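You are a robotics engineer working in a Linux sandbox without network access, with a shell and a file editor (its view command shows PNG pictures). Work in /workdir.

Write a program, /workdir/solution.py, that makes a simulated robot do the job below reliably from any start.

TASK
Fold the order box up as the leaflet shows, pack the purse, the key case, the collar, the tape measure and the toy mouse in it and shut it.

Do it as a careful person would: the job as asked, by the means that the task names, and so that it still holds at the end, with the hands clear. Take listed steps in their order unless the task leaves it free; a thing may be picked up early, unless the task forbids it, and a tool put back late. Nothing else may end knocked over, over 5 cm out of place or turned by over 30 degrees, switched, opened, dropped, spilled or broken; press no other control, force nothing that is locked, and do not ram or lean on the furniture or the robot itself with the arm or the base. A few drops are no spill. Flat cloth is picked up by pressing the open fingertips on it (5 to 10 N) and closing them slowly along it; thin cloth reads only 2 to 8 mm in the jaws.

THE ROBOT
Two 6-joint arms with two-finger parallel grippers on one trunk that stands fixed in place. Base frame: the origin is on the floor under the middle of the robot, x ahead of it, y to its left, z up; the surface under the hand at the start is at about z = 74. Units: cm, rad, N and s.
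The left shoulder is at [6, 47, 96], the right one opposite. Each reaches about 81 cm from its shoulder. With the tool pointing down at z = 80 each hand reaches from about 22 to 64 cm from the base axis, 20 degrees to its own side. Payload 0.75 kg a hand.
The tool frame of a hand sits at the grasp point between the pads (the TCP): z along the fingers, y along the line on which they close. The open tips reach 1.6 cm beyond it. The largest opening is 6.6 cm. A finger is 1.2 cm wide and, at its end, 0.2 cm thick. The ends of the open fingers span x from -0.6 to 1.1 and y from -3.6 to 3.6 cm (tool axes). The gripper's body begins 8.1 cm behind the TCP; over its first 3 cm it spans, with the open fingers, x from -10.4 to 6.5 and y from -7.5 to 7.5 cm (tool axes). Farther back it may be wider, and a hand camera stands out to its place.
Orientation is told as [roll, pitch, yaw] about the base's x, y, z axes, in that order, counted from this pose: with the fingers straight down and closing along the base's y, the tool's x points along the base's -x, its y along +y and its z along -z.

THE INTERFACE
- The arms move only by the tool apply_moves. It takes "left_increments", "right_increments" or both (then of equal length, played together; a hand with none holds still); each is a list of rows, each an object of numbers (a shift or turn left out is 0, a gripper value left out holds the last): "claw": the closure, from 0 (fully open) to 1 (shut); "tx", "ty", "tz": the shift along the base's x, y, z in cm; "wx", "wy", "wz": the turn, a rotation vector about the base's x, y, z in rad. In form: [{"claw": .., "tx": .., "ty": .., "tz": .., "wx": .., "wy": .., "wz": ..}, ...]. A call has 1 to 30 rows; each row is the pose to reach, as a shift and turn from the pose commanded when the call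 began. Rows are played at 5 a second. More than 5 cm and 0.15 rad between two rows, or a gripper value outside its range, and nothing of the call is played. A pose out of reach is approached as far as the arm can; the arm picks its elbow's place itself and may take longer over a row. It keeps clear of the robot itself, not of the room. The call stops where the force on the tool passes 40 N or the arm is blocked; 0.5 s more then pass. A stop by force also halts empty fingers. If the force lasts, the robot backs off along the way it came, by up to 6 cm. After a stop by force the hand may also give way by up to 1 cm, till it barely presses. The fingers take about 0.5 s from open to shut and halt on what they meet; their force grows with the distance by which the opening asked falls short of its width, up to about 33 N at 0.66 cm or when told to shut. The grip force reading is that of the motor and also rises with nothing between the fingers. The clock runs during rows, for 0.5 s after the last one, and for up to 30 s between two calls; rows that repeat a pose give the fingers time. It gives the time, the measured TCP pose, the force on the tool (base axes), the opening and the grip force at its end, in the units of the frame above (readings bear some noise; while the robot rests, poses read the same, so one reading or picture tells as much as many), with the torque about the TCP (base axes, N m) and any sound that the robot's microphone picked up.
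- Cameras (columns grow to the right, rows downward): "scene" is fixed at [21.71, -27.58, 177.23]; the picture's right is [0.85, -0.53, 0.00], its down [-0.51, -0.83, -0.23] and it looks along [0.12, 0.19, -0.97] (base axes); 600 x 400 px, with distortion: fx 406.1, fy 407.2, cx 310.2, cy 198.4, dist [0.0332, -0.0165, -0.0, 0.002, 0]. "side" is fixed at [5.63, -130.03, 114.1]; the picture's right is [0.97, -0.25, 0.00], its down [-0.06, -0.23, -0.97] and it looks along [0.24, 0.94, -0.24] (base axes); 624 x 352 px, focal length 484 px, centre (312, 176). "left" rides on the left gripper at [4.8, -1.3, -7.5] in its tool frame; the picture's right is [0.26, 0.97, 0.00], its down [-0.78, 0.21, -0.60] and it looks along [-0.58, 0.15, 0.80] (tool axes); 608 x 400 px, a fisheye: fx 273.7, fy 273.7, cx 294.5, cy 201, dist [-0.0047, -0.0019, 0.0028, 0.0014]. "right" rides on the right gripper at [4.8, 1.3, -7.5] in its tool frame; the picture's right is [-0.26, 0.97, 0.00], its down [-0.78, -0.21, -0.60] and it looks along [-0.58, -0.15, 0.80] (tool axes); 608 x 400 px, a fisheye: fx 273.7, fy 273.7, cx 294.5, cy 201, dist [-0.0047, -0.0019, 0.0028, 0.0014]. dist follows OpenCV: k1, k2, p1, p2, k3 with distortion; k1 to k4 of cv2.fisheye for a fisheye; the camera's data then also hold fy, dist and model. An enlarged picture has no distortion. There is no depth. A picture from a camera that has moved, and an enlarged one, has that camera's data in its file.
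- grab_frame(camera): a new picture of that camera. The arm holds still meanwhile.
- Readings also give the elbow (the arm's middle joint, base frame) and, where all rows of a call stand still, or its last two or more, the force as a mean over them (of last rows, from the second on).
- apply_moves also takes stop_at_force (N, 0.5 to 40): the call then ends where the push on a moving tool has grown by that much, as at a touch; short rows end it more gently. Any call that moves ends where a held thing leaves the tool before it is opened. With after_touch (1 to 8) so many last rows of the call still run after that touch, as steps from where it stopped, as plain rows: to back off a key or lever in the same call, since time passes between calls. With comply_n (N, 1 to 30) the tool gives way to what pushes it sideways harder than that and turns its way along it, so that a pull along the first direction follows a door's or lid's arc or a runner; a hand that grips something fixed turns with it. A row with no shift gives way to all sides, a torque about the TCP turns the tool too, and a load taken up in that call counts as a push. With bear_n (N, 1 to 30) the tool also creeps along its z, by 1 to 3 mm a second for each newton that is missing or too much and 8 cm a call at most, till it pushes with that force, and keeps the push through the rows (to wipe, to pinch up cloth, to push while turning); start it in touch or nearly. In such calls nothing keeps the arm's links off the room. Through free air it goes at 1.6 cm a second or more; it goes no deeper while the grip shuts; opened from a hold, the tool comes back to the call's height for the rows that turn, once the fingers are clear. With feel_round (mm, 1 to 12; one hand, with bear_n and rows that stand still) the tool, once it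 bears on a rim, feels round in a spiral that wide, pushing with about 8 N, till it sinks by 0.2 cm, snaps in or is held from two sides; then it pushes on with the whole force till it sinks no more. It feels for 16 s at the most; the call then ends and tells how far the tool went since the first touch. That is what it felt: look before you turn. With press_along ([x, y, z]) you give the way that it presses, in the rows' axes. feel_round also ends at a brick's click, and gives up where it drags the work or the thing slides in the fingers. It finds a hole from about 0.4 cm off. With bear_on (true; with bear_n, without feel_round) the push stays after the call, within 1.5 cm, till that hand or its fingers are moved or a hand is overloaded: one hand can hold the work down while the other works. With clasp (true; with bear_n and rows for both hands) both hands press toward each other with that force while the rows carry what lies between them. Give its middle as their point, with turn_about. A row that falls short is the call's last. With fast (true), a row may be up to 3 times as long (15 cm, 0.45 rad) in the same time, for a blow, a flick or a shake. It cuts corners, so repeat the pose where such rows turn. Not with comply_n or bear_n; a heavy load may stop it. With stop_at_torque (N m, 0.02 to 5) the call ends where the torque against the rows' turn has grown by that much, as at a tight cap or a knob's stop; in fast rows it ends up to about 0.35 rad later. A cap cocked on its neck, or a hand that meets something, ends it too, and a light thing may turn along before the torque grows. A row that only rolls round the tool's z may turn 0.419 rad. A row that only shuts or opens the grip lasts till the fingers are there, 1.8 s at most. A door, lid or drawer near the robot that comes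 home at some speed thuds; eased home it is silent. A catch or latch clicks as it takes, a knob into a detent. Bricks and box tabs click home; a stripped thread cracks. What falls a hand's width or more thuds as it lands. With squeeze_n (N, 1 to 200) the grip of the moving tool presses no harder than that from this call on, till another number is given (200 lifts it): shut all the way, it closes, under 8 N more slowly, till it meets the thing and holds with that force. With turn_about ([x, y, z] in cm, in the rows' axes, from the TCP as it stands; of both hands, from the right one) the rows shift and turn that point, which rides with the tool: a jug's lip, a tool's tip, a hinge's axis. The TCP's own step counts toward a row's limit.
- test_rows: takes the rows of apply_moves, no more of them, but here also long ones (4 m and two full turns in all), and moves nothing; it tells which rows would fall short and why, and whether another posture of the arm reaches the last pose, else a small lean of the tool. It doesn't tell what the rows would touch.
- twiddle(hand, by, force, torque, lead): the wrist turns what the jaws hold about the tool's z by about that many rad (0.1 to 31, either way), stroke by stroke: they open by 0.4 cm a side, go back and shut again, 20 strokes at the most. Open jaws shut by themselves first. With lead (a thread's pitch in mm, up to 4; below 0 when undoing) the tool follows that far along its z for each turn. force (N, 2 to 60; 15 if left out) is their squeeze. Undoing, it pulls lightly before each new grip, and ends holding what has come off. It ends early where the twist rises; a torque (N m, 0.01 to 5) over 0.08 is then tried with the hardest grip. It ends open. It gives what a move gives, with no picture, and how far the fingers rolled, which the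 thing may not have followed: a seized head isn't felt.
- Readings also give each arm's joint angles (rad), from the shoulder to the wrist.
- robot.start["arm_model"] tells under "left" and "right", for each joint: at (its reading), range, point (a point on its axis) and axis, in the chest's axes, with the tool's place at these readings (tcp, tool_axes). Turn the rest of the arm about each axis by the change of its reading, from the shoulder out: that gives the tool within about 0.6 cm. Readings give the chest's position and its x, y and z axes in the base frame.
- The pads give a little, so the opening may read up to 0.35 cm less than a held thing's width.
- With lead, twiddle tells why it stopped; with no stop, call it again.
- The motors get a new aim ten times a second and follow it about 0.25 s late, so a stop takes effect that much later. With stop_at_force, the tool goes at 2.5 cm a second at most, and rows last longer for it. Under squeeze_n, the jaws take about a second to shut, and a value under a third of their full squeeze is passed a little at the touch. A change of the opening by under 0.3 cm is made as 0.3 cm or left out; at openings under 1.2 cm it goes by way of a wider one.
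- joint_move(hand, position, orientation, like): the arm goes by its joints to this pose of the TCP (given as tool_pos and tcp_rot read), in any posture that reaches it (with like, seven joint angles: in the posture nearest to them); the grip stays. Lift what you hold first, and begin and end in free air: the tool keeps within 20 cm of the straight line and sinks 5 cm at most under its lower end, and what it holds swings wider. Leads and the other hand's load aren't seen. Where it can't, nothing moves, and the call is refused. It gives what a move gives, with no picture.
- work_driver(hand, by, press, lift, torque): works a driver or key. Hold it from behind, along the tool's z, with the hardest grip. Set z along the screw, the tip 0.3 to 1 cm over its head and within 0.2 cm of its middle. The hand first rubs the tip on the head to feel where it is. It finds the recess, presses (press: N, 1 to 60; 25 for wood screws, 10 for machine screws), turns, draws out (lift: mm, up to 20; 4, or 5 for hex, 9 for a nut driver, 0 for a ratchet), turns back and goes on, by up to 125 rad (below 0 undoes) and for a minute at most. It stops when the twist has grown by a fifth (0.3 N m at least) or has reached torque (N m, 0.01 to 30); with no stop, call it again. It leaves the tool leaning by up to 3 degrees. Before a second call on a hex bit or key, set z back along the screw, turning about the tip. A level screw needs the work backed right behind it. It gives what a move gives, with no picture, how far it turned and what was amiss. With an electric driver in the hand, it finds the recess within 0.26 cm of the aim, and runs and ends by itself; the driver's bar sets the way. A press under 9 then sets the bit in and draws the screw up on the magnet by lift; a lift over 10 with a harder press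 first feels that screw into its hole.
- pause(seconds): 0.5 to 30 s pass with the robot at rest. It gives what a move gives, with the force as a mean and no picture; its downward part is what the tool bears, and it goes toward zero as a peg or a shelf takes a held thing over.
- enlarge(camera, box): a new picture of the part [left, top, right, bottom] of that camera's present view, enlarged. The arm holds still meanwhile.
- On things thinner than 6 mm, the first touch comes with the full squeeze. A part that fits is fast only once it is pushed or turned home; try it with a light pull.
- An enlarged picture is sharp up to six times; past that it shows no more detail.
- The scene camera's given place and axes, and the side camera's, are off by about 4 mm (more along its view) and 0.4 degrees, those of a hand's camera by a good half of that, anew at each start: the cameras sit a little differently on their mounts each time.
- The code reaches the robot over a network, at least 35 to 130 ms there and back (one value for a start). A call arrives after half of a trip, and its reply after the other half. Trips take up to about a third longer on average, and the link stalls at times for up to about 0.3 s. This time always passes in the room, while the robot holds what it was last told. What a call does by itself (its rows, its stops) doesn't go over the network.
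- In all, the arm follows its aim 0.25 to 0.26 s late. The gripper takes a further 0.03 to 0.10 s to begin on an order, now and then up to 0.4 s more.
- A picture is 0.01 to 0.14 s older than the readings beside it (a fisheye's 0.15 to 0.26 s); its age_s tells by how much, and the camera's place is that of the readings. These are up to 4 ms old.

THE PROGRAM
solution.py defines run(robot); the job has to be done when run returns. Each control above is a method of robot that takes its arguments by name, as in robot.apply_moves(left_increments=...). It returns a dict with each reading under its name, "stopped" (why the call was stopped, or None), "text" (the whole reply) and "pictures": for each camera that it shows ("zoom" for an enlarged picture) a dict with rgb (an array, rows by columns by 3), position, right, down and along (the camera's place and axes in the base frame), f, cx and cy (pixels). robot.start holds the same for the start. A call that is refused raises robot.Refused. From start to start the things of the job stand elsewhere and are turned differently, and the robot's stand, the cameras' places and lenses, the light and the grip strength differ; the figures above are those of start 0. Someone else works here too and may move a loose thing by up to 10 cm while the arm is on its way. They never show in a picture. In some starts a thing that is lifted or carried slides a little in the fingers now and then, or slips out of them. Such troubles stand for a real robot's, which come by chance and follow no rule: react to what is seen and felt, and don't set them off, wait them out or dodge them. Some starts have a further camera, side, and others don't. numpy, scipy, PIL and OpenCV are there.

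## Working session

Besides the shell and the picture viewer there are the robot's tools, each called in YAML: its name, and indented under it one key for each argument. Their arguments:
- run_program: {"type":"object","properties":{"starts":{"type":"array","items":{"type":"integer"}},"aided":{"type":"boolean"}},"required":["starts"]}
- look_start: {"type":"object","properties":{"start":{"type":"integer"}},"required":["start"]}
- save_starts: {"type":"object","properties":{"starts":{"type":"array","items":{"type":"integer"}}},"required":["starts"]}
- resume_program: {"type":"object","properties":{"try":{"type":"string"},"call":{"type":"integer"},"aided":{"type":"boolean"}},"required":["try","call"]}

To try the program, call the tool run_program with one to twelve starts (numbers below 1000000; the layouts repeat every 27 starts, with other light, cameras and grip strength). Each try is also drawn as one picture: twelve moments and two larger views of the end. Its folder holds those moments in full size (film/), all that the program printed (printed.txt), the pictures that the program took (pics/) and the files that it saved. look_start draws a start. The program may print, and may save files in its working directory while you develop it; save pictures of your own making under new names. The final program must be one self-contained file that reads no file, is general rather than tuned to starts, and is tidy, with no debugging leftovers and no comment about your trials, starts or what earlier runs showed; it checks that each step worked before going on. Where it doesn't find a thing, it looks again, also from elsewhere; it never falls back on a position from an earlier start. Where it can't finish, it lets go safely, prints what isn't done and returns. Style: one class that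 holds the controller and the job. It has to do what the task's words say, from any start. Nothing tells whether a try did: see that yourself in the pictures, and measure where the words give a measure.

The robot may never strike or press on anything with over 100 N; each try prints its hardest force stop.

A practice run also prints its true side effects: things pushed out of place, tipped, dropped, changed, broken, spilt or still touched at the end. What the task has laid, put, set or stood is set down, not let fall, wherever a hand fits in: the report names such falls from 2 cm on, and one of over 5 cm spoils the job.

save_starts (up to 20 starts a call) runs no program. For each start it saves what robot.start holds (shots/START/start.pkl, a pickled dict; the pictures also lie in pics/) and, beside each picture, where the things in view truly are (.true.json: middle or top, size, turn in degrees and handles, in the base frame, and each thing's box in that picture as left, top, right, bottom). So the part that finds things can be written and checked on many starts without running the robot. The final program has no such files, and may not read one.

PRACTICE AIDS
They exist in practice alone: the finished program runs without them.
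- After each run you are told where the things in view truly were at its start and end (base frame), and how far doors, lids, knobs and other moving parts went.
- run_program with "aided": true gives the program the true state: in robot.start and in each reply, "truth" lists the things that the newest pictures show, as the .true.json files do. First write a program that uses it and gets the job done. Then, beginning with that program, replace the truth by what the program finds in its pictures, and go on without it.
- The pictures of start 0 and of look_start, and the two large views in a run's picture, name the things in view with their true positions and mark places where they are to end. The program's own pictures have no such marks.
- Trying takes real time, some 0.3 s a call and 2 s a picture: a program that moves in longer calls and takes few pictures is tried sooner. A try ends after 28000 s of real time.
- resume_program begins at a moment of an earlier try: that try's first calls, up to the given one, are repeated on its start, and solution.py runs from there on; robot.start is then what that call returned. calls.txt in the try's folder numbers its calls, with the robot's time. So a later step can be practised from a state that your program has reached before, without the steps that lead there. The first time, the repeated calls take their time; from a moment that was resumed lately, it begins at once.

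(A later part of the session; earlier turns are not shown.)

```bash
cd /workdir; cat src/20_sight.py src/25_goods.py
```

```text
    # ---------------------------------------------------------------- cameras

    @staticmethod
    def camera(picture):
        return SimpleNamespace(
            image=cv2.GaussianBlur(np.asarray(picture['rgb'], np.float32), (0, 0), .6),
            position=np.array(picture['position'], float),
            axes=np.array([picture['right'], picture['down'], picture['along']], float).T,
            fx=picture['f'], fy=picture.get('fy', picture['f']), cx=picture['cx'], cy=picture['cy'],
            dist=picture.get('dist'), model=picture.get('model'))

    def overhead(self, centre=None, radius=None):
        """A picture of the scene camera, enlarged about a point if one is given."""
        if centre is None:
            picture = self.robot.grab_frame(camera='scene')['pictures']['scene']
        else:
            size = np.array(self.scene.image.shape[1::-1], float)
            half = size * min(.5, self.scene.fx * radius / np.linalg.norm(centre - self.scene.position) / size[1])
            middle = np.clip(project(self.scene, centre), half, size - half)
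            box = np.r_[middle - half, middle + half].round().astype(int).tolist()
            picture = self.robot.enlarge(camera='scene', box=box)['pictures']['zoom']
        cam = self.camera(picture)
        cam.hand, cam.given = None, (cam.position, cam.axes)
        return nudged(cam, self.scene_error)

    def snap(self, hand):
        """A picture of a hand's camera, placed where that camera truly is."""
        arm, reply = self.arms[hand], self.reply
        cam = self.camera(self.robot.grab_frame(camera=hand)['pictures'][hand])
        tool = Rotation.from_euler('xyz', reply[hand + '_tcp_rot']).as_matrix() @ HOME
        cam.mount = tool.T @ (cam.position - reply[hand + '_tool_pos']), tool.T @ cam.axes
        cam.hand, cam.read, cam.way = hand, arm.read.copy(), arm.way.copy()
        cam.weight = self.forward(arm, arm.read).weight
        cam.position, cam.axes = self.mounted(cam, arm.error)
        return cam

    def mounted(self, cam, error):
        pose = self.forward(self.arms[cam.hand], cam.read + self.deviation(error, cam.way, cam.weight))
        return pose.tcp + pose.tool @ (cam.mount[0] + error[18:21]), pose.tool @ turn(error[21:]) @ cam.mount[1]

    # ---------------------------------------------------------------- the blank

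    def at(self, u, v, z=0., box=None):
        x, y, _ = self.box if box is None else box
        return self.along(u, v, z, box) + [x, y, self.table]

    def along(self, u, v, z=0., box=None):
        yaw = (self.box if box is None else box)[2]
        return np.stack(np.broadcast_arrays(u, v, z), -1) @ turn(yaw * UP).T

    def local(self, point):
        return (point - self.at(0, 0)) @ turn(self.box[2] * UP)

    def panels(self, box=None, folds=None):
        """The corners of every panel, in the base frame."""
        box = self.box if box is None else box
        frames, corners = {None: (turn(box[2] * UP), self.at(0, 0, CARD / 2, box))}, []
        for (name, (parent, (du, dv), outline)), degrees in zip(PANELS.items(), self.folds.values() if folds is None else folds):
            (rot, shift), outline = frames[parent], np.c_[outline, np.zeros(len(outline))]
            step = turn(np.radians(degrees) * np.array([dv, -du, 0]))
            frames[name] = rot, shift = rot @ step, shift + rot @ (outline[0] - step @ outline[0])
            corners.append(outline @ rot.T + shift + CARD / 2 * UP)
        return corners

    @staticmethod
    def rim(panels):
        """Points all round each panel, and points a little farther along its edge."""
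        corners = np.concatenate(panels)
        return BETWEEN[0] @ corners, BETWEEN[1] @ corners

    @staticmethod
    def silhouette(polygons, shape):
        mask = np.zeros(shape[:2], np.uint8)
        for polygon in polygons:
            cv2.fillPoly(mask, [np.clip(polygon * 8, -1e5, 1e5).round().astype(np.int32)], 1, shift=3)
        return mask

    def edges(self, cam, panels, reach):
        """Seeks the box's outline against the table, up to reach pixels off: which rim points, where, which way."""
        points, ahead = self.rim(panels)
        pixels = project(cam, points)
        run = project(cam, ahead) - pixels
        out = run[:, ::-1] * [1, -1] / (np.linalg.norm(run, axis=1)[:, None] + 1e-9)
        polygons = np.split(pixels, np.cumsum(BETWEEN[2])[:-1])
        mask = self.silhouette(polygons, cam.image.shape)
        inside = [np.max([ndimage.map_coordinates(mask, (pixels + side * gap * out).T[::-1], order=0)
                          for gap in (2.5, 4, 6)], 0).astype(int) for side in (-1, 1)]
        out *= (inside[0] - inside[1])[:, None]
        # The outside of a standing panel takes on the table's colour, so that its top would pass for its foot.
        normals = [unit(np.cross(corners[1] - corners[0], corners[-1] - corners[0])) for corners in panels]
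        dull = self.silhouette([polygon for polygon, corners, normal in zip(polygons, panels, normals)
                                if normal @ (cam.position - corners[0]) < 0 and normal[2] > -.7], cam.image.shape)
        out *= 1 - ndimage.map_coordinates(dull, (pixels - 2 * out).T[::-1], order=0)[:, None]
        steps = np.arange(-reach - 3, reach + 3.01, .5)
        colour = sample(cam.image, pixels[:, None] + steps[:, None] * out[:, None]) + 5
        red, blue = colour[..., 0], colour[..., 2]
        drop = blue[:, 4:-8] - blue[:, 8:-4]
        pale = np.log(blue / red)
        card = (pale[:, :-12] - pale[:, 12:] > .15) & (blue[:, :-12] > 80) & (red[:, 12:] > .45 * red[:, :-12])
        score, rows = np.where(card, drop, 0), np.arange(len(points))
        best = np.clip(score.argmax(1), 1, drop.shape[1] - 2)
        before, peak, after = (drop[rows, best + k] for k in (-1, 0, 1))
        found = (score[rows, best] > 10) & (peak >= before) & (peak >= after)
        offset = steps[6:-6][best] + .25 * (before - after) / np.minimum(before - 2 * peak + after, -1e-3)
        return found, (pixels + offset[:, None] * out)[found], out[found]

    def register(self, cam, reaches):
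        """Places the camera so that the flat blank fits its picture; None if it does not."""
        panels, change = self.panels(), np.zeros(6)
        for reach in reaches:
            found, pixels, out = self.edges(nudged(cam, change), panels, reach)
            if found.sum() < 40:
                return None
            points = self.rim(panels)[0][found]
            fit = least_squares(lambda x: np.r_[((project(nudged(cam, x), points) - pixels) * out).sum(1), .3 * x[:3], 3 * x[3:]],
                                change, loss='cauchy', f_scale=max(reach / 6, .3))
            change = fit.x
        if (np.abs(fit.fun[:-6]) < .5).sum() < max(40, .7 * found.sum()):
            return None
        placed = nudged(cam, change)
        spread = np.linalg.inv(fit.jac.T @ fit.jac) * .3 ** 2
        return SimpleNamespace(position=self.local(placed.position), axes=turn(-self.box[2] * UP) @ placed.axes,
                               spread=spread)

    def locate(self, cam, reaches=(16, 8, 4, 2), least=50):
        """Fits the box's place and its folds to its outline in a picture; True if they fit."""
        def misses(x):
            off = ((project(cam, self.rim(self.panels(x[:3], x[3:]))[0][found]) - pixels) * out).sum(1)
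            return np.r_[off / np.sqrt(1 + (off / max(reach / 5, .6)) ** 2), (x - expected) / doubt]

        expected = x = np.r_[self.box, list(self.folds.values())]
        doubt = np.array([3, 3, .2] + [3 if degrees else .2 for degrees in self.folds.values()])
        for reach in reaches:
            found, pixels, out = self.edges(cam, self.panels(x[:3], x[3:]), reach)
            if found.sum() < least:
                return False
            fit = least_squares(misses, x, x_scale=doubt, max_nfev=12)
            x = fit.x
        spread = np.sqrt(np.diag(np.linalg.inv(fit.jac.T @ fit.jac)))
        self.quality = found.sum(), (np.abs(fit.fun[:-len(x)]) < .5).sum(), spread[:3] * [1, 1, 20]  #D
        if (np.abs(fit.fun[:-len(x)]) < .5).sum() < max(least, .6 * found.sum()) or (spread[:3] * [1, 1, 20]).max() > .25:
            return False
        self.box = x[:3]
        self.seen = dict(zip(PANELS, x[3:]))  #D
        return True

    def judge(self, cam, names, settings):
        """Takes that setting of these panels' folds which fits a picture best, by outline and brown cut edges."""
        def outlines(setting):
            panels = self.panels(folds={**self.folds, **dict(zip(names, setting))}.values())
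            return np.split(project(cam, self.rim(panels)[0]), np.cumsum(BETWEEN[2])[:-1])

        rgb = (cam.image + 4) / self.white[cam.hand]
        pale, lit = np.log(rgb[..., 2] / rgb[..., 0]), rgb.max(-1) > .25
        card = np.where(lit, np.clip((pale + .22) / .1, -1, 1), -.1)
        lines = cv2.dilate(cv2.morphologyEx(pale, cv2.MORPH_BLACKHAT, np.ones((7, 7))), np.ones((3, 3)))
        lines = np.clip(lines / .12, 0, 1) * ndimage.binary_erosion(lit, iterations=3)
        if 'ear' in names[0]:       # an ear shows against the base, while the box's own outline would mislead
            lines *= ndimage.binary_erosion(self.silhouette(outlines([90]), card.shape), iterations=7)
        scores = []
        for setting in settings:
            polygons = outlines(setting)
            own = np.concatenate([polygon for name, polygon in zip(PANELS, polygons) if name in names])
            scores.append((card * self.silhouette(polygons, card.shape)).sum()
                          + 30 * ndimage.map_coordinates(lines, own.T[::-1], order=1).sum())
        self.folds.update(zip(names, settings[np.argmax(scores)]))

    def plan_view(self, cam, grid, height=0.):
        """The picture's colours at these points of the table's plan."""
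        return sample(cam.image, project(cam, np.insert(grid, 2, self.table + height, -1))) + 4

    def balance(self, cam):
        """Notes the colour of white in this camera: by the flat blank and, as that may glare, the wood round it."""
        card, wood = (self.at(*plan(1, (-13 - more, -28 - more), (13 + more, 13 + more)).reshape(-1, 2).T)[:, :2]
                      for more in (0, 12))
        colours = self.plan_view(cam, card)
        self.white[cam.hand] = np.median(colours[colours[:, 1] > .75 * np.percentile(colours[:, 1], 95)], 0)
        tint, light = self.tints(cam, wood)
        tint = tint[(np.linalg.norm(tint - WOOD, axis=1) < .15) & (light > .5)]
        if len(tint) > 50:
            self.white[cam.hand][::2] *= np.exp(np.median(tint, 0) - WOOD)

    def tints(self, cam, grid, height=0.):
        """Colour and brightness at these points of the table's plan."""
        rgb = self.plan_view(cam, grid, height) / self.white[cam.hand]
        return np.log(rgb[..., ::2] / rgb[..., 1:2]), rgb.max(-1)

    def search(self, cam):
        """Seeks the box, folded as it should be by now, anywhere on the table."""
        view = self.plan_view(cam, plan(2))
        pale, bright = np.log(view[..., 2] / view[..., 0]), view[..., 1]
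        lit = bright > .55 * np.percentile(bright, 90)
        card = np.where(lit & (pale > np.percentile(pale[lit], [20, 85]).mean()), 1, -1).astype(np.float32)
        card = cv2.copyMakeBorder(card, 80, 80, 80, 80, cv2.BORDER_CONSTANT, value=-1)
        best, (x, y, turned) = (-np.inf,), self.box
        for yaw in turned + np.radians(np.arange(-60, 61, 3) if self.places else np.arange(-180, 180, 3)):
            shadows = (cam.position + (corners - cam.position) * (self.table - cam.position[2]) / (corners[:, 2:] - cam.position[2])
                       for corners in self.panels((x, y, yaw)))
            inside = self.silhouette([(shadow[:, 1::-1] - [y, x]) * 2 + 80 for shadow in shadows], (161, 161))
            ring = cv2.dilate(inside, np.ones((11, 11))) - inside
            score = cv2.matchTemplate(card, (inside / inside.sum() - ring / ring.sum()).astype(np.float32), cv2.TM_CCORR)
            if self.places:
                score -= np.linalg.norm(plan(2) - [x, y], axis=-1) > 16
            row, column = np.unravel_index(score.argmax(), score.shape)
            best = max(best, (score.max(), 10 + row / 2, -75 + column / 2, yaw))
        self.box = np.array(best[1:])

    def look(self):
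        """Finds the box afresh; the hands go out of the view, though one that holds it only if it must."""
        self.park(*(hand for hand in HANDS if hand != self.holder))
        was = self.box
        for attempt in range(3):
            if attempt:
                self.park(*HANDS)
                self.search(self.overhead())
            if self.locate(self.overhead(self.at(0, -7), 30 + 6 * attempt), least=50 if self.holder else 80):
                return
            self.box = was
        raise Trouble('the box is not to be seen')

    def viewpoints(self, hand):
        """Fingertip places and tool axes from which a hand sees the flat blank, with its joints set variously."""
        side = 1 if hand == 'left' else -1
        for u, v, z, lean, yaw in ((-8, 13, 15, 0, -70), (4, 12, 14, 20, -130), (3, 10, 14, 30, -80),
                                   (-10, 7, 14, 20, 10), (-6, 20, 12, 0, -110), (-10, 10, 14, 0, -20)):
            tool = turn([-side * np.radians(lean), 0, 0]) @ turn(side * np.radians(yaw) * UP) @ HOME
            point = np.maximum(self.at(u, side * (v + 3) - 3, z), [29, -99, 0])
            for nearer in range(0, 24, 2):
                q = self.posture(hand, point + [0, side * nearer, 0] - tool @ TIP, tool)
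                if q is not None and q[2] > .6:
                    yield point + [0, side * nearer, 0], tool
                    break

    def survey(self, hand):
        """Looks at the flat blank from all round, and fits the arms' errors; the hands are parked."""
        for _ in range(3):
            self.search(self.overhead())
            self.look()
            views, place = [], len(self.places)
            for point, tool in self.viewpoints(hand):
                self.fly(hand, point, tool, OPEN, rest=2)
                cam = self.snap(hand)
                seen = self.register(cam, (35, 20, 10, 4, 2))
                if seen:
                    if hand not in self.white:
                        self.balance(cam)
                    cam.image = None
                    views.append((hand, place, cam, seen))
            self.park(hand)
            before, cam = self.box.copy(), self.overhead(self.at(0, -7), 32)
            seen = self.locate(cam) and np.abs((self.box - before) * [1, 1, 20]).max() < .3 and self.register(cam, (5, 2))
            if seen and len(views) >= 4:
                self.places.append(self.box.copy())
                self.views += [*views, (None, place, cam.given, seen)]
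                return self.calibrate()
        raise Trouble(f'the {hand} hand does not get a good look at the flat box')

    def calibrate(self):
        """Fits the arms' errors, the scene camera's and the blank's places to all views of the blank."""
< truncated lines 260-269 >
...e[:3], turn(scene[3:]) @ cam[1])
                frame = turn(places[place, 2] * UP)
                out.append(weight @ np.r_[frame @ seen.position + [*places[place, :2], x[54]] - position,
                                          rotvec(frame @ seen.axes @ rot.T)])
            return np.concatenate(out)

        start = np.r_[self.arms['left'].error, self.arms['right'].error, self.scene_error, self.table,
                      np.ravel(self.places)]
        fit = least_squares(misses, start, x_scale='jac', max_nfev=10)
        fit = least_squares(misses, fit.x, loss='soft_l1', f_scale=2, x_scale='jac', max_nfev=15)
        self.arms['left'].error, self.arms['right'].error = fit.x[:24], fit.x[24:48]
        self.scene_error, self.table = fit.x[48:54], fit.x[54]
        self.places = list(fit.x[55:].reshape(-1, 3))
        self.box = self.places[-1].copy()
        self.misfit = fit.fun[55 + 3 * len(self.places):].reshape(-1, 6)  #D
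        for hand in HANDS:
            self.settle(hand)

    # ---------------------------------------------------------------- the goods

    def off_box(self):
        """How far each point of the plan is from the box."""
        mask = self.silhouette([(corners[:, 1::-1] - [-75, 10]) * 2 for corners in self.panels()], plan(2).shape)
        return ndimage.distance_transform_edt(1 - mask) / 2

    def map_table(self):
        """Notes how high things stand about the table, and finds the goods; the hands are parked."""
        cam, grid = self.overhead(), plan(2)
        self.balance(cam)
        tint, light = self.tints(cam, grid)
        share = np.clip((tint - WOOD) @ (MAT - WOOD) / ((MAT - WOOD) ** 2).sum(), 0, 1)
        foreign = np.linalg.norm(tint - WOOD - share[..., None] * (MAT - WOOD), axis=-1) > .12
        spotted = contrast(tint, light, 11) > .09
        bare = self.off_box() > 1.3
        bulky = ndimage.binary_opening(foreign & bare, np.ones((12, 12)))
        leaflets = ndimage.binary_opening(ndimage.median_filter(foreign, 7) & bare & (grid[..., 0] > 52), np.ones((17, 5)))
        self.heights = np.maximum(4.2 * bulky, np.minimum(27, np.maximum.accumulate(leaflets, 0).cumsum(0)))
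        self.heights[grid[..., 0] < 18] = 12
        self.leaflet = grid[leaflets & (np.abs(grid[..., 1] + 17) < 25), 0].min(initial=99)
        self.find(*GOODS)
        for x, y, _ in self.goods.values():
            bare &= np.linalg.norm(grid - [x, y], axis=-1) > 3.8
        self.heights = np.maximum(self.heights, 2.5 * ndimage.binary_opening((foreign | spotted) & bare, np.ones((2, 2))))

    @staticmethod
    def read_plan(values, points):
        return ndimage.map_coordinates(values, np.moveaxis((points[..., :2] - [10, -75]) * 2, -1, 0),
                                       order=1, mode='nearest')

    def relief(self, name):
        """The heights over the plan of all but this good."""
        grid, heights = plan(2), self.heights.copy()
        for other, (x, y, yaw) in self.goods.items():
            if other != name:
                heights = np.maximum(heights, 2 * (self.outside(other, grid - [x, y], yaw) < .1))
        if self.standing:
            u, v, _ = np.moveaxis(self.local(np.insert(grid, 2, 0, -1)), -1, 0)
            walls = np.abs(np.maximum(np.abs(u) - 9.1, np.abs(v) - 8.2)) < .3
            heights = np.maximum(heights, np.where((np.abs(u) < 9.4) & (-30 < v) & (v < -8.4), -.7 * v - 2, 5.6 * walls))
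        return heights

    @staticmethod
    def outside(name, offsets, yaw):
        """How far these offsets from a good's middle lie outside its outline."""
        good, offsets = GOODS[name], offsets + 1e-6
        share = np.linalg.norm(offsets @ turn(yaw * UP)[:2, :2] / good.size * 2, ord=good.squareness, axis=-1)
        return np.linalg.norm(offsets, axis=-1) * (1 - 1 / share)

    def spot(self, cam, name, middle, reach):
        """Seeks a good by colour and outline in a picture, that far round a point of the plan; True if it was found."""
        def match(values, pattern):
            return cv2.matchTemplate(values.astype(np.float32), pattern.astype(np.float32), cv2.TM_CCORR)

        def directions(values):
            """The slope's angle, doubled, and its square."""
            dx, dy = np.gradient(values, 1 / scale, axis=(0, 1))
            return np.dstack([(dx * dx - dy * dy).sum(-1), 2 * (dx * dy).sum(-1)]), (dx * dx + dy * dy).sum(-1, keepdims=True)

        good, scale = GOODS[name], 4 if reach > 15 else 8
        grid = plan(scale, np.subtract(middle, reach + 4), np.add(middle, reach + 4))
        tint, light = self.tints(cam, grid, 1.)
        alike = (np.clip(3.5 * (1 - np.linalg.norm(tint - good.colour, axis=-1) / good.spread), 0, 1)
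                 * (good.light[0] < light) * (light < good.light[1]))
        edges, strength = directions(cv2.GaussianBlur(np.dstack([tint, .3 * np.log(light)]), (0, 0), .1 * scale))
        edges /= np.maximum(strength, .01)
        ears = np.clip((tint - [.11, -.1]) / .07, 0, 1).prod(-1) * (light > .5) * (name == 'toy mouse')
        ears -= ndimage.grey_opening(ears, int(1.3 * scale))
        offsets, best = plan(scale, (-4, -4), (4.01, 4.01)), (.46, None)
        for yaw in np.radians(np.arange(0, 180 if good.size[0] > good.size[1] else 1, 24 / scale)):
            off = self.outside(name, offsets, yaw)
            inside, rim = (off < 0) & (off > (-.9 if name == 'collar' else -9)), np.abs(off[..., None]) < .15
            score = (match(np.maximum(alike, ears), inside / inside.sum())
                     * match(edges, np.divide(*directions(off[..., None]), where=rim, out=np.zeros_like(offsets)) / rim.sum()))
            if name == 'toy mouse' and reach > 5:       # its pink ears tell it from shadows and other grey things
                score -= np.maximum(0, .3 - 2 * match(ears, inside) / scale ** 2)
            if score.max() > best[0]:
                best = score.max(), np.r_[grid[4 * scale:-4 * scale, 4 * scale:-4 * scale].reshape(-1, 2)[score.argmax()], yaw]
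        self.score = best[0]  #D
        if best[1] is not None:
            self.goods[name] = best[1]
        return best[1] is not None

    def find(self, *names):
        """Finds goods anywhere on the table: from above, and failing that with the left hand's camera."""
        def pictures():
            for x, y, radius in ((34, 12, 20), (58, 12, 20), (46, -10, 22), (46, 32, 22), (46, 0, 45)):
                yield self.overhead(np.array([x, y, self.table]), radius)
            for x, y in ((58, 18), (44, 8), (36, 22), (48, 34), (48, -2), (34, -5)):
                point = np.array([x, y, self.table + 15])
                self.fly('left', point, self.leaning('left', point, 25), OPEN, rest=2)
                yield self.snap('left')

        for cam in pictures():
            names = [name for name in names if not self.spot(cam, name, (47, 5), 36)]
            if not names:
                return
        raise Trouble(f'the {" and the ".join(names)} is not to be seen')

    def approach(self, hands, name, point, closings, height=.9, like=None):
        """The best way for a hand to be round a good at a point: clear of other things and within reach.

        closings are (direction, the good's width that way, cost); like is a lean to keep near to.
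        """
        heights, ways = ndimage.maximum_filter(self.relief(name), 3), []
        for (yaw, width, cost), lean, tilt, flip in itertools.product(
                closings, (0, 8, -8, 16, -16, 23, -23, 29, -29, 34, -34, 39, -39, -44), (0, 7, -7, 14, -14), (0, np.pi)):
            tool = turn((yaw + flip - np.pi / 2) * UP) @ turn([np.radians(tilt), 0, 0]) @ turn([0, np.radians(lean), 0]) @ HOME
            opening = min(OPEN, width + (2 if like is None else 1))
            low = .3 + .6 * abs(tool[2, 0]) + width / 2 * abs(tool[2, 1])
            tip = np.r_[point[:2], self.table + height] + tool[:, 2] * (.9 - low) / -tool[2, 2]
            hull = tip + (np.r_[FINGERS + np.sign(FINGERS) * [0, opening / 2, 0], BODY] - TIP) @ tool.T
            room = self.read_plan(heights, hull)
            clash = np.max(np.where(room > .5, room + .6, 0) + self.table - hull[:, 2], initial=0)
            clash += np.max(self.table + 2.2 - hull[len(FINGERS):, 2], initial=0)
            cost += abs(lean) + 3 * abs(tilt) + 25 * clash + (0 if like is None else 1.2 * abs(lean - like))
            for hand in hands:
                swing = np.linalg.norm(rotvec(tool @ self.arms[hand].goal[1].T))
                ways.append(SimpleNamespace(hand=hand, tip=tip, tool=tool, yaw=yaw, width=width, opening=opening, lean=lean,
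                                            clash=clash, cost=cost + 2 * swing + 40 * (hand == 'right')))
        for way in sorted(ways, key=lambda way: way.cost):
            postures = (self.posture(way.hand, way.tip - way.tool @ TIP - way.tool[:, 2] * back, way.tool) for back in (0, 8))
            if all(q is not None and q[2] > .42 and abs(q[5]) < 2.8 for q in postures):
                return way
        raise Trouble(f'no hand reaches the {name} at {np.round(point[:2])}')

    def pick(self, name):
        """Takes hold of a good, looking at it once more from close above; gives the way it is held."""
        was, (length, width) = self.goods[name], GOODS[name].size
        across = was[2] + np.pi / 2
        closings = {'purse': [(across, width, 0), (was[2], length, 8)],
                    'key case': [(across, width, 0), (was[2], length, 45)],
                    'toy mouse': [(across + off, width + 2 * off ** 2, 250 * off ** 2) for off in (0, .2, -.2, .45, -.45)]}
        way = self.approach(HANDS, name, was, closings.get(name, [(yaw, width, 0) for yaw in np.arange(12) * np.pi / 12]))
        self.fly(way.hand, way.tip - 8.5 * way.tool[:, 2], way.tool, OPEN, rest=2)
        cam = self.snap(way.hand)
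        seen = self.spot(cam, name, was[:2], 5)
        shift, swing = np.r_[self.goods[name][:2] - was[:2], 0], np.sin(self.goods[name][2] - was[2])
        steep = np.linalg.norm(cam.position[:2] - was[:2]) < .55 * (cam.position[2] - self.table)
        print('  pick', name, way.hand, 'lean', way.lean, 'w', round(way.width, 1), 'clash', round(way.clash, 1), 'shift', shift[:2], round(swing * 57), 'score', round(self.score, 2), 'steep' * int(steep))  #D
        if not seen or np.linalg.norm(shift) > (1 if steep else 1.8) or abs(swing) > (.3 if steep else .5):
            raise Trouble(f'the {name} has moved')
        way.tip = way.tip + shift * steep       # a slanting view is less exact than that from overhead
        self.move(way.hand, (way.tip - 3 * way.tool[:, 2], None, way.opening), step=2)
        self.move(way.hand, way.tip, step=.8, rest=1)
        self.watch(name, way, 'down')  #D
        way.width, expected = self.grip(way.hand, 0, 8 if name == 'toy mouse' else 14, 2), way.width
        print('  width', way.width)  #D
        if not min(expected, width) - .7 < way.width < expected + .8:
            raise Trouble(f'the {name} is not in the fingers')
        return way

    def set_down(self, name, held, point, closings):
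        """Carries a held good to a point, no higher than need be, and sets it down."""
        hand, heights = held.hand, ndimage.maximum_filter(self.relief(name), 17)
        way = self.approach([hand], name, point, [(yaw, held.width, 0) for yaw in closings], like=held.lean)
        pitch = abs(np.sin(np.radians(way.lean - held.lean)))
        track = np.array([pose[0] for pose in self.flight(hand, way.tip, way.tool, step=1)])
        lift = (min(6.5, max(2, self.read_plan(heights, track).max())) + 1 + 2.5 * pitch) * UP
        way.tip = way.tip + (.05 + pitch) * UP
        print('  put', name, np.round(point[:2], 1), 'lean', way.lean, 'clash', round(way.clash, 1), 'lift', lift[2].round(1))  #D
        self.carrying = True
        self.move(hand, held.tip + lift, step=1.2)
        self.play({hand: self.flight(hand, way.tip + lift, way.tool, step=2.5)})
        self.move(hand, way.tip + 1.2 * UP, step=1.5)
        self.move(hand, (way.tip, None, None, -1.5 * UP), step=.5, rest=1)
        self.carrying = False
        self.goods[name][:2] = point[:2]
        self.grip(hand, min(OPEN, held.width + 1.1), 200, 2)
        self.move(hand, (way.tip - 3 * way.tool[:, 2], None, None, FREE), way.tip - 6 * way.tool[:, 2],
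                  (way.tip - 9 * way.tool[:, 2], None, OPEN))

    def free_spot(self, name, hand):
        """A clear place for a good beside the work, or as near to that as the hand reaches."""
        grid = plan(2)
        x, y = np.moveaxis(grid, -1, 0)
        room = ndimage.distance_transform_edt(self.relief(name) < .5) / 2
        far = np.linalg.norm(grid - self.arms[hand].point[1, :2], axis=-1)
        cost = (20 * np.maximum(0, GOODS[name].size[0] / 2 + 1.3 - room) + 1.5 * np.maximum(0, 5.5 - room)
                + 5 * np.maximum(0, np.interp(x, *WORK) + 2.5 - y) + .2 * np.linalg.norm(grid - [46, 18], axis=-1)
                + .5 * np.maximum(0, far - 58) + np.maximum(0, 11 - ndimage.distance_transform_edt(self.heights < 5) / 2))
        if hand == 'left':
            cost += 30 * (self.off_box() < 3.5)
        cost[(far > 64) | (far < 30) | (x < 31)] = np.inf
        return grid[np.unravel_index(cost.argmin(), cost.shape)]

    def lies_right(self, name, in_box):
        """Looks for a good and for the box; True if it lies in the box, or else out of the way of the folding."""
        self.park(*HANDS)
        if in_box:
            self.look()
        was = self.goods[name][:2]
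        if not self.spot(self.overhead(np.r_[was, self.table], 13), name, was, 10):
            self.find(name)
            self.park(*HANDS)
        x, y, yaw = self.goods[name]
        print('  see', name, self.goods[name][:2] - was, round(self.score, 2))  #D
        if not in_box:
            return y > np.interp(x, *WORK) and self.read_plan(self.off_box(), np.array([[x, y]])) > 2.6
        rim = plan(4, (-3, -3), (3, 3))
        u, v, _ = self.local(np.insert(rim[self.outside(name, rim, yaw) < 0] + [x, y], 2, 0, -1)).T
        return np.abs(u).max() < 8.2 and -8.2 < v.min() and v.max() < 7.2

    def bring(self, name, into_box):
        """Sees to it that a good lies in the box, or else out of the way of the folding."""
        for _ in range(10):
            if self.lies_right(name, into_box):
                return
            try:
                held = self.pick(name)
                if into_box and held.hand == 'left' and held.width < 5.2:
                    across = self.box[2] + (0 if name == 'toy mouse' else np.pi / 2)
                    self.set_down(name, held, self.at(*GOODS[name].slot), [across])
                else:
                    self.set_down(name, held, self.free_spot(name, held.hand), np.radians(range(0, 180, 20)))
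            except Trouble as trouble:
                self.recover(trouble)
        raise Trouble(f'the {name} is not {"in the box" if into_box else "out of the way"}')
```

```bash
cd /workdir; cat src/30_fold.py
```

```text
    # ---------------------------------------------------------------- folding

    def stance(self, side, toward, tilt=0., lean=0., skew=0., bulge=1):
        """Tool axes for a pair of fingers, and which of them stands on the given side (box axes).

        tilt lowers that finger, lean lays the hand over toward the second direction, skew turns it
        about the upright; the hand's bulge points that way too (1) or the other way (-1).
        """
        tilt, lean, skew = np.radians([tilt, lean, skew])
        side, toward = self.along(*side), self.along(*toward)
        out, over = side * np.cos(skew) + toward * np.sin(skew), toward * np.cos(skew) - side * np.sin(skew)
        back = (UP * np.cos(tilt) + out * np.sin(tilt)) * np.cos(lean) + over * np.sin(lean)
        tool = axes(-back, out * np.cos(tilt) - UP * np.sin(tilt))
        return (tool, 1) if tool[:, 0] @ toward * bulge < 0 else (tool * [-1, -1, 1], -1)

    def leaning(self, hand, point, lean):
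        """Tool axes of a hand that leans toward its shoulder, its bulge on the upper side."""
        home = unit((self.arms[hand].point[1] - point) * [1, 1, 0])
        tool = axes(-UP * np.cos(np.radians(lean)) - home * np.sin(np.radians(lean)), np.cross(UP, home))
        return tool if tool[:, 0] @ home > 0 else tool * [-1, -1, 1]

    def shift_blank(self, place, front=11):
        """Slides the flat blank to a place, a fingertip of each hand pressing on it."""
        spots = {hand: (np.clip(32 - self.at(0, v)[0], 0, 6), v) for hand, v in zip(HANDS, (front, -18))}
        tools = {hand: self.leaning(hand, self.at(*spots[hand]), 25 if hand == 'left' else 10) for hand in HANDS}
        self.play({hand: self.flight(hand, self.at(*spots[hand], 7), tools[hand], 0) for hand in HANDS})
        self.play({hand: self.line(hand, [self.at(*spots[hand], 1.2)], step=2.5) for hand in HANDS})
        self.play({hand: self.line(hand, [(self.at(*spots[hand], .3), None, None, -9 * UP)], step=.4) for hand in HANDS})
        travel = {hand: self.at(*spots[hand], 0, place) - self.at(*spots[hand]) for hand in HANDS}
        count = int(max(map(np.linalg.norm, travel.values())) / .8) + 1
        between = [self.box + (place - self.box) * share for share in np.arange(1, count + 1) / count]
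        self.play({hand: [self.line(hand, [(self.at(*spots[hand], .3, box), None, None, 4 * unit(travel[hand]) - 9 * UP)],
                                    step=99)[-1] for box in between] for hand in HANDS}, rest=1)
        self.play({hand: self.line(hand, [(self.at(*spots[hand], height, place), None, None, FREE) for height in (.8, 8)])
                   for hand in HANDS})

    def touch_down(self, hand, point, newtons, finger=0):
        """Sets a fingertip on a surface near this point and presses so hard; gives the point of touch."""
        self.move(hand, point + .9 * UP, finger=finger, step=3)
        self.move(hand, point + .1 * UP, (point, None, None, -newtons * UP), finger=finger, step=.45)
        return np.r_[point[:2], self.tip(hand, finger)[2]]

    def insist(self, hand, point, direction, finger=0, most=22):
        """Pushes harder along a direction till the fingertip has come as far as this point."""
        push = max(self.arms[hand].push @ direction, 0)
        for _ in range(5):
            short = (point - self.tip(hand, finger)) @ direction
            if short < .12 or push >= most:
                break
            push = min(push + 2 + 7 * short, most)
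            self.move(hand, (point, None, None, push * direction), finger=finger, rest=1)

    def hold(self, hand, v, lean, opening, newtons):
        """Presses the base panel on the table, leaning toward the hand's own side."""
        if self.holder == hand:
            return
        self.park(*HANDS)
        tool, _ = self.stance((1, 0), (0, 1 if hand == 'left' else -1), lean=lean)
        spot = self.at(0, v, CARD + .1 + .6 * np.sin(np.radians(lean)))
        self.fly(hand, spot + 8.5 * tool[:, 2] / tool[2, 2], tool, opening)
        self.touch_down(hand, spot, newtons)
        self.holder = hand

    def crack(self, edge, side, width, toward, bulge, roll, span, bite, hand='right'):
        """Starts a flat panel's crease and gives a picture of it.

        One fingertip pins the card behind the crease, the other bites on the cut edge, and the hand rolls
        over the first.  A short first stroke leaves the edge a little off the table for a better bite.
        """
        def tool(tilt):
            return self.stance(side, toward, tilt, 0, 0, bulge)[0]

        def roll_to(*tilts, opening=None, rest=0):
            arm.opening = self.width(hand)
            pivot = np.r_[self.tip(hand, -outer)[:2], self.table + .25]
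            self.move(hand, *((pivot, tool(tilt), opening, press) for tilt in tilts), finger=-outer, step=9, rest=rest)
            log.append(self.width(hand))  #D

        def twist():
            return np.cross(out, UP) @ self.reply[hand + '_torque']

        arm, out, outer = self.arms[hand], self.along(*side), self.stance(side, toward, 0, 0, 0, bulge)[1]
        spot, press = self.at(*edge, .1) + .4 * out, -22 * UP - 2 * out
        self.fly(hand, spot + 6 * UP - out, tool(3.4), min(OPEN, width + span), outer)
        self.touch_down(hand, spot, 13, outer)
        self.move(hand, (spot - .6 * out, None, None, -14 * UP - 4 * out), finger=outer, step=.3)
        log = [self.tip(hand, outer)[2] - self.table]  #D
        spot, level = np.r_[self.tip(hand, outer)[:2], spot[2]], 2.7
        self.move(hand, (spot, None, None, press), (spot, tool(level)), finger=outer)
        press = press - np.clip(24 - np.linalg.norm(self.reply[hand + '_ft_force']), 0, 9) * UP     # friction takes its share
        self.move(hand, (spot, None, None, press), finger=outer)
        first = twist()
        while level > -.5 and twist() > max(first - .4, -.35):      # till the inner fingertip takes the load
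            level -= .3
            self.move(hand, (spot, tool(level)), finger=outer)
        log += [level, -press[2], self.width(hand)]  #D
        self.grip(hand, width - .1, 8)
        roll_to(level - .8, level - 1.6)
        roll_to(level - 1.6, opening=min(OPEN, self.width(hand) + .45), rest=3)
        roll_to(level - .7, level + .2)
        self.grip(hand, width - .3, bite)
        log.append(self.width(hand))  #D
        roll_to(*(level - np.array([.5, 1.2, 2, 3, 4])))
        roll_to(*np.linspace(-4.5, -13, 7))
        roll_to(*np.linspace(-15, -roll, 9), rest=6)
        print('  crack', bite, np.round(log, 2), 'g', self.reply[hand + '_grip_force'], 'F', np.linalg.norm(self.reply[hand + '_ft_force']).round())  #D
        pivot = self.tip(hand, -outer)
        self.move(hand, (pivot, None, min(OPEN, arm.opening + .5), FREE), (pivot + .8 * UP, None, OPEN),
                  pivot + 7 * UP - 6 * out, finger=-outer)
        self.grip(hand, OPEN, 200)
        return self.snap(hand)

    def fold_over(self, name, hinge, side, toward, width, angle, dwell, lean, tilt=3., slide=0., hand='right'):
        """Hooks a started panel by its edge and lays it over, so that it stays standing; gives a picture of it."""
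        def ray(degrees):
            return out * np.cos(np.radians(degrees)) + UP * np.sin(np.radians(degrees))

        tool, finger = self.stance(side, toward, tilt, lean)
        hinge, out, over = self.at(*hinge, .1 + .6 * np.sin(np.radians(lean))), self.along(*side), self.along(*toward)
        now, reach = self.folds[name], width - 1.2
        below = hinge + width * ray(now) - min(1.5, width * ray(now)[2] - .1) * UP
        self.fly(hand, np.r_[(below + 1.2 * out)[:2], hinge[2] + 8], tool, OPEN, finger)
        self.move(hand, below + 1.2 * out + 1.4 * UP, finger=finger, step=3)
        self.move(hand, below + 1.2 * out, below + .2 * out, below - .6 * out + .4 * UP,
                  *(hinge + width * ray(degrees) - .8 * out - 1.2 * UP for degrees in (30, 45, 60) if degrees > now + 12),
                  *[(hinge + reach * ray(80) + slide * over, None, 2.5)] * int(now < 60),
                  *((hinge + reach * ray(degrees) + slide * over, None, 2.5) for degrees in np.linspace(100, angle, 3)),
                  finger=finger, step=.9)
        self.insist(hand, hinge + reach * ray(angle) + slide * over, ray(angle + 90), finger)
        d=self.tip(hand,finger)-hinge; print('  tip angle',round(np.degrees(np.arctan2(d[2],d@out))),'r',round(np.hypot(d[2],d@out),1),'push',np.linalg.norm(self.arms[hand].push).round())  #D
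        self.see('  over', hinge, half=9)  #D
        self.wait(dwell)
        self.move(hand, *((hinge + radius * ray(degrees) + slide * over, None, None, FREE)
                          for radius, degrees in ((reach, angle - 25), (reach, .62 * angle), (width + 1.5, .6 * angle))),
                  (hinge + 12 * UP + slide * over, None, OPEN), finger=finger, step=1.2, rest=2)
        return self.snap(hand)

    def fold_ear(self, name, hand, lean):
        """Sweeps an ear round with the outer fingertip, low down, then squeezes it toward its wall; gives a picture."""
        def spot(beyond, inside):
            return self.at((9.1 - inside) * su, (8.25 + beyond) * sv, 1.7)

        def arc(radius, degrees):
            return spot(radius * np.cos(np.radians(degrees)), radius * np.sin(np.radians(degrees)))

        su, sv, now = 1 if 'far' in name else -1, 1 if 'front' in name else -1, round(self.folds[name])
        tilted, outer = self.stance((su, 0), (0, sv), 4, lean)
        tool = self.stance((su, 0), (0, sv), 0, lean)[0]
        self.fly(hand, arc(5.2, now - 30) + 7 * UP, tilted, OPEN, outer)
        self.move(hand, arc(5.2, now - 30), finger=outer)
        self.move(hand, *(arc(4.5, degrees) for degrees in np.linspace(now, 100, 6)),
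                  (spot(-.6, 2.5), tool, 2.), spot(1.1, 2.5), finger=outer, step=.9)
        self.move(hand, (spot(1.1, -1.8), None, 6.3), (spot(-1.5, -1.5), None, 5.8), (spot(-2.5, -.3), None, 3.8),
                  (spot(-3.4, 0), None, 2.2), finger=outer, step=.9)
        self.see('  squeezed', spot(0, 0), half=9)  #D
        self.wait(3)
        self.move(hand, (spot(-2.5, -.2), None, 3.8), (spot(-1.5, -.4), None, 4.8), (spot(1.5, -1), None, 5.4),
                  spot(2.5, -1), spot(4, -1) + 6 * UP, (spot(5, -.5) + 10 * UP, None, OPEN), finger=outer, step=1.2, rest=2)
        return self.snap(hand)

    def raise_front(self, hand='left'):
        """Hooks the inner wall's edge and lifts the front wall against the ears, which sets its crease."""
        def arc(radius, degrees):
            return self.at(0, 8.45 + radius * np.cos(np.radians(degrees)), radius * np.sin(np.radians(degrees)))

        tool, outer = self.stance((0, 1), (-1, 0), 30, 0, 0, -1)
        self.fly(hand, self.at(0, 20.6, 7), tool, OPEN, outer)
        self.move(hand, self.at(0, 20.6, 1.5), finger=outer, step=3)
        self.move(hand, self.at(0, 20.6, .4), self.at(0, 18.2, .5), arc(9.7, 15),
                  *(arc(9.6, degrees) for degrees in (30, 45, 60, 75, 90, 102)), finger=outer, step=.9)
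        self.see('  up', self.at(0, 8, 4), half=11)  #D
        self.wait(2)
        self.move(hand, arc(9.6, 75), arc(10.5, 55), arc(14, 48), finger=outer, step=2)
        self.see('  free', self.at(0, 10, 4), half=11)  #D

    def astride(self, v, z, tilt, opening, newtons=0.):
        """A stop for the inner one of two fingers on either side of the front wall."""
        return self.at(0, v, z), self.stance((0, 1), (-1, 0), tilt, 14, 0, -1)[0], opening, -newtons * UP

    def roll_front(self, hand='left'):
        """Rolls the inner wall over the ears with one finger while the other backs the wall."""
        stop, inner = self.astride, -self.stance((0, 1), (-1, 0), 0, 0, 0, -1)[1]
        self.fly(hand, *stop(17.5, 8, 12, 5.4)[:3], inner)
        self.move(hand, self.at(0, 14, 8), self.at(0, 10.5, 9.2), stop(6.4, 9.7, 12, 5.6), stop(4.9, 8.7, 12, 5.6),
                  stop(4, 7.2, 11, 5.6), finger=inner, step=.9)
        self.move(hand, stop(3.8, 5.6, 10, 5.2), stop(4.2, 4.2, 6, 4.5), stop(5, 2.6, 3, 3.7, 4), stop(6, 1.5, 0, 2.6, 4),
                  stop(6.2, .5, 0, 2.4, 8), finger=inner, step=.5, rest=1)
        self.see('  low', self.at(0, 8, 4), half=11); self.show(hand,'  ',inner)  #D
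        # The tabs have to ride over the base, so the finger pushes at the very foot and lifts a little.
        self.move(hand, stop(6.2, .5, 0, 2.4), stop(7, .65, 0, 1.55), stop(7.9, .9, 0, .6), finger=inner, step=.3, rest=2)

    def straddle_front(self, hand='left'):
        """Comes down over the rolled front wall with a finger on either side."""
        stop, inner = self.astride, -self.stance((0, 1), (-1, 0), 0, 0, 0, -1)[1]
        self.fly(hand, *stop(5.5, 9, 0, 4.8)[:3], inner)
        self.move(hand, stop(5.5, 1.8, 0, 4.8), stop(7.9, 1.6, 0, .6), finger=inner, step=.9, rest=2)

    def seat_front(self, hand='left'):
        """Pinches the wall, wipes the tabs down into their slots with a light grip and presses them home."""
        self.grip(hand, 0, 200)
        self.see('  pinched', self.at(0, 8, 4), half=11); self.show(hand)  #D
        self.grip(hand, 0, 6)
        self.move(hand, (self.tip(hand) - .4 * UP, None, None, -18 * UP), step=.2, rest=3)
        self.see('  wiped', self.at(0, 8, 4), half=11); self.show(hand)  #D
        self.grip(hand, 3, 200)
        self.move(hand, (self.at(0, 8.2, 1), None, None, FREE), self.at(0, 8.2, 8))
        top, tool = self.at(0, 8.2, 5.5), self.stance((1, 0), (0, 1), lean=5)[0]
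        self.fly(hand, top + 2.5 * UP, tool, 0)
        self.touch_down(hand, top, 20)
        self.see('  seated', self.at(0, 8, 4), half=11)  #D
        self.move(hand, (top + UP, None, None, FREE), (top + 7 * UP, None, OPEN), rest=2)
        return self.snap(hand)

    def swung(self, degrees, length=1., height=0.):
        """A length along a panel that has swung up from the back by so many degrees, and a height over it."""
        c, s = np.cos(np.radians(degrees)), np.sin(np.radians(degrees))
        return self.along(0, height * s - length * c, length * s + height * c)

    def lift_lid(self, hand='right'):
        """Lifts the lid by its near wing, which swivels between the pads; the pull bends the back wall's crease."""
        def stop(degrees, length=14.8, height=3., opening=None, pull=0.):
            normal = self.along(-1, 0) + self.swung(degrees, 0, .22)
            fingers = self.swung(.2 * degrees, 0, -1)
            tool = axes(fingers - unit(normal) * (fingers @ unit(normal)), normal)
            return hinge + self.swung(degrees, length, height), tool, opening, self.swung(degrees, pull, .6 * pull)

        hinge = self.at(-8.15, -8.45)
        self.fly(hand, *stop(0, height=9, opening=5)[:3])
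        self.move(hand, stop(0))
        self.grip(hand, 0, 12, 2)
        self.move(hand, *(stop(degrees, pull=3.5) for degrees in range(8, 65, 8)))
        self.see('  lifted', self.at(0, -18, 6), half=18, both=1); self.show(hand)  #D
        self.wait(3)
        self.move(hand, *(stop(degrees) for degrees in (54, 44, 34, 26)), rest=1)
        self.see('  lowered', self.at(0, -18, 6), half=18, both=1); self.show(hand)  #D
        self.move(hand, stop(26, opening=4), stop(32, 15, 10, 4), step=2.5)
        self.grip(hand, OPEN, 200)
        return self.snap(hand)

    def push_lid(self, wall, lid, length, lean, push=0.):
        """A stop for the closed fingers on the lid's outside, at these angles of the back wall and the lid."""
        point = self.at(0, -8.45) + self.swung(wall, 5.55) + self.swung(wall + lid, length, -.45)
        return point, self.stance((1, 0), (0, -1), lean=lean)[0], 0, self.swung(wall + lid, 0, push)

    def raise_lid(self, hand='right'):
        """Goes under the lid and pushes the back wall upright."""
        self.fly(hand, self.at(0, -33, 14), self.stance((1, 0), (0, -1), lean=45)[0], 0)
        self.move(hand, self.at(0, -32, 3), self.at(0, -26.3, 3), step=2.5)
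        self.see('  under', self.at(0, -18, 6), half=18, both=1)  #D
        self.move(hand, *(self.push_lid(wall, lid, 13 + wall / 100, 45) for wall, lid in
                          ((20, 0), (35, 2), (50, 4), (65, 6), (80, 8), (92, 12))), step=2)
        self.see('  up', self.at(0, -10, 10), half=18, both=1)  #D
        self.wait(8)
        self.move(hand, self.push_lid(75, 5, 14, 45), self.push_lid(50, 0, 16, 45), (self.at(0, -31, 18), None, OPEN), step=2.5, rest=2)
        return self.snap(hand)

    def shut(self):
        """The right hand swings the lid over and spans its crease; the left one tucks the flap in and presses the lid home."""
        def tool(tilt):
            return self.stance((0, -1), (-1, 0), tilt, 5, 0, -1)[0]

        def span(lid, push):
            foot, start, ray = self.at(0, -8.65, 4.1), hinge + self.swung(90 + lid, 0, -.15), self.swung(90 + lid)
            ahead = (start - foot) @ ray
            point = start + ray * (np.sqrt(ahead ** 2 + OPEN ** 2 - (start - foot) @ (start - foot)) - ahead)
            return point, tool(np.degrees(np.arcsin((point - foot)[2] / OPEN))), OPEN, self.swung(90 + lid, 0, push)

        def flap(lid, bend, off=.25, push=0.):
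            point = hinge + self.swung(90 + lid, 16.1) + self.swung(90 + lid + bend, 2.3, -off)
            return point, tool(-40), 0, self.swung(90 + lid + bend, 0, push)

        P = self.at(0, 0, 6)  #D
        hinge, top, front = self.at(0, -8.45, 5.55), self.at(0, 8.1, 5.9), -self.stance((0, -1), (-1, 0), 0, 0, 0, -1)[1]
        self.fly('left', top + 4 * UP, self.stance((1, 0), (0, 1), lean=40)[0], 0)
        self.touch_down('left', top, 12)
        self.fly('right', self.at(0, -33, 16), tool(45), 0)
        self.move('right', self.at(0, -30, 5), step=3)
        self.move('right', *(self.push_lid(wall, lid, 13 + wall / 100, 45)[0] for wall, lid in
                             ((25, 0), (35, 2), (50, 4), (65, 6), (80, 8), (91, 12))), finger=front, step=1.6)
        self.see('  up', P, half=14)  #D
        self.move('right', (self.push_lid(90, 18, 11, 45)[0], None, OPEN), self.push_lid(90, 25, 7, 45)[0], finger=front, step=1)
        self.see('  slid', P, half=14)  #D
        self.move('right', self.push_lid(90, 40, 6.3, 45)[0], span(53, 3), finger=front, step=.6)
        self.see('  spanned', P, half=14)  #D
        self.move('left', (top + self.along(0, .4, .6), None, None, FREE), self.at(0, 14, 11), step=2.5)
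        self.fly('left', self.at(0, 13, 13), tool(-40), 0)
        self.move('right', span(60, 3), span(66, 3), finger=front, step=.4)
        self.see('  left off', P, half=14); self.show('right','',front)  #D
        self.move('left', flap(66, 62, 1.5), flap(66, 72), step=1)
        for lid, bend in ((67, 88), (69, 102), (74, 104), (80, 100)):
            self.play({'left': self.line('left', [flap(lid, bend, push=3)], step=.4),
                       'right': self.line('right', [span(lid, 3)], front, step=.12)}, rest=1)
            self.see(f'  tuck {lid} {bend}', P, half=11); self.show('left'); self.show('right','',front)  #D
        self.move('left', (self.at(0, 9, 7.5), None, None, FREE), self.at(0, 9, 10), (self.at(0, 6.5, 9.5), tool(-25)))
        self.see('  in', P, half=11)  #D
        self.play({'left': self.line('left', [self.at(0, 6.5, 6), (self.at(0, 6.5, 5.6), None, None, -2 * UP)], step=.4),
                   'right': self.line('right', [span(85, 2)], front, step=.1)})
        self.insist('left', self.at(0, 6.5, 5.6), -UP, most=10)
        self.see('  pressed', P, half=11, both=1); self.show('left')  #D
        self.wait(10)
        self.move('right', (self.aim('right') + self.along(0, -1, 1), None, None, FREE), self.at(0, -11, 15), step=1.5)
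        self.see('  right off', P, half=11, both=1)  #D
        self.move('left', (self.at(0, 6.5, 6.5), None, None, FREE), self.at(0, 9, 14), step=1)
        self.holder = None
        self.park('right')
        self.fly('left', self.at(0, 17, 12), self.stance((1, 0), (0, 1), lean=25, bulge=-1)[0], OPEN, rest=2)
        return self.snap('left')
```

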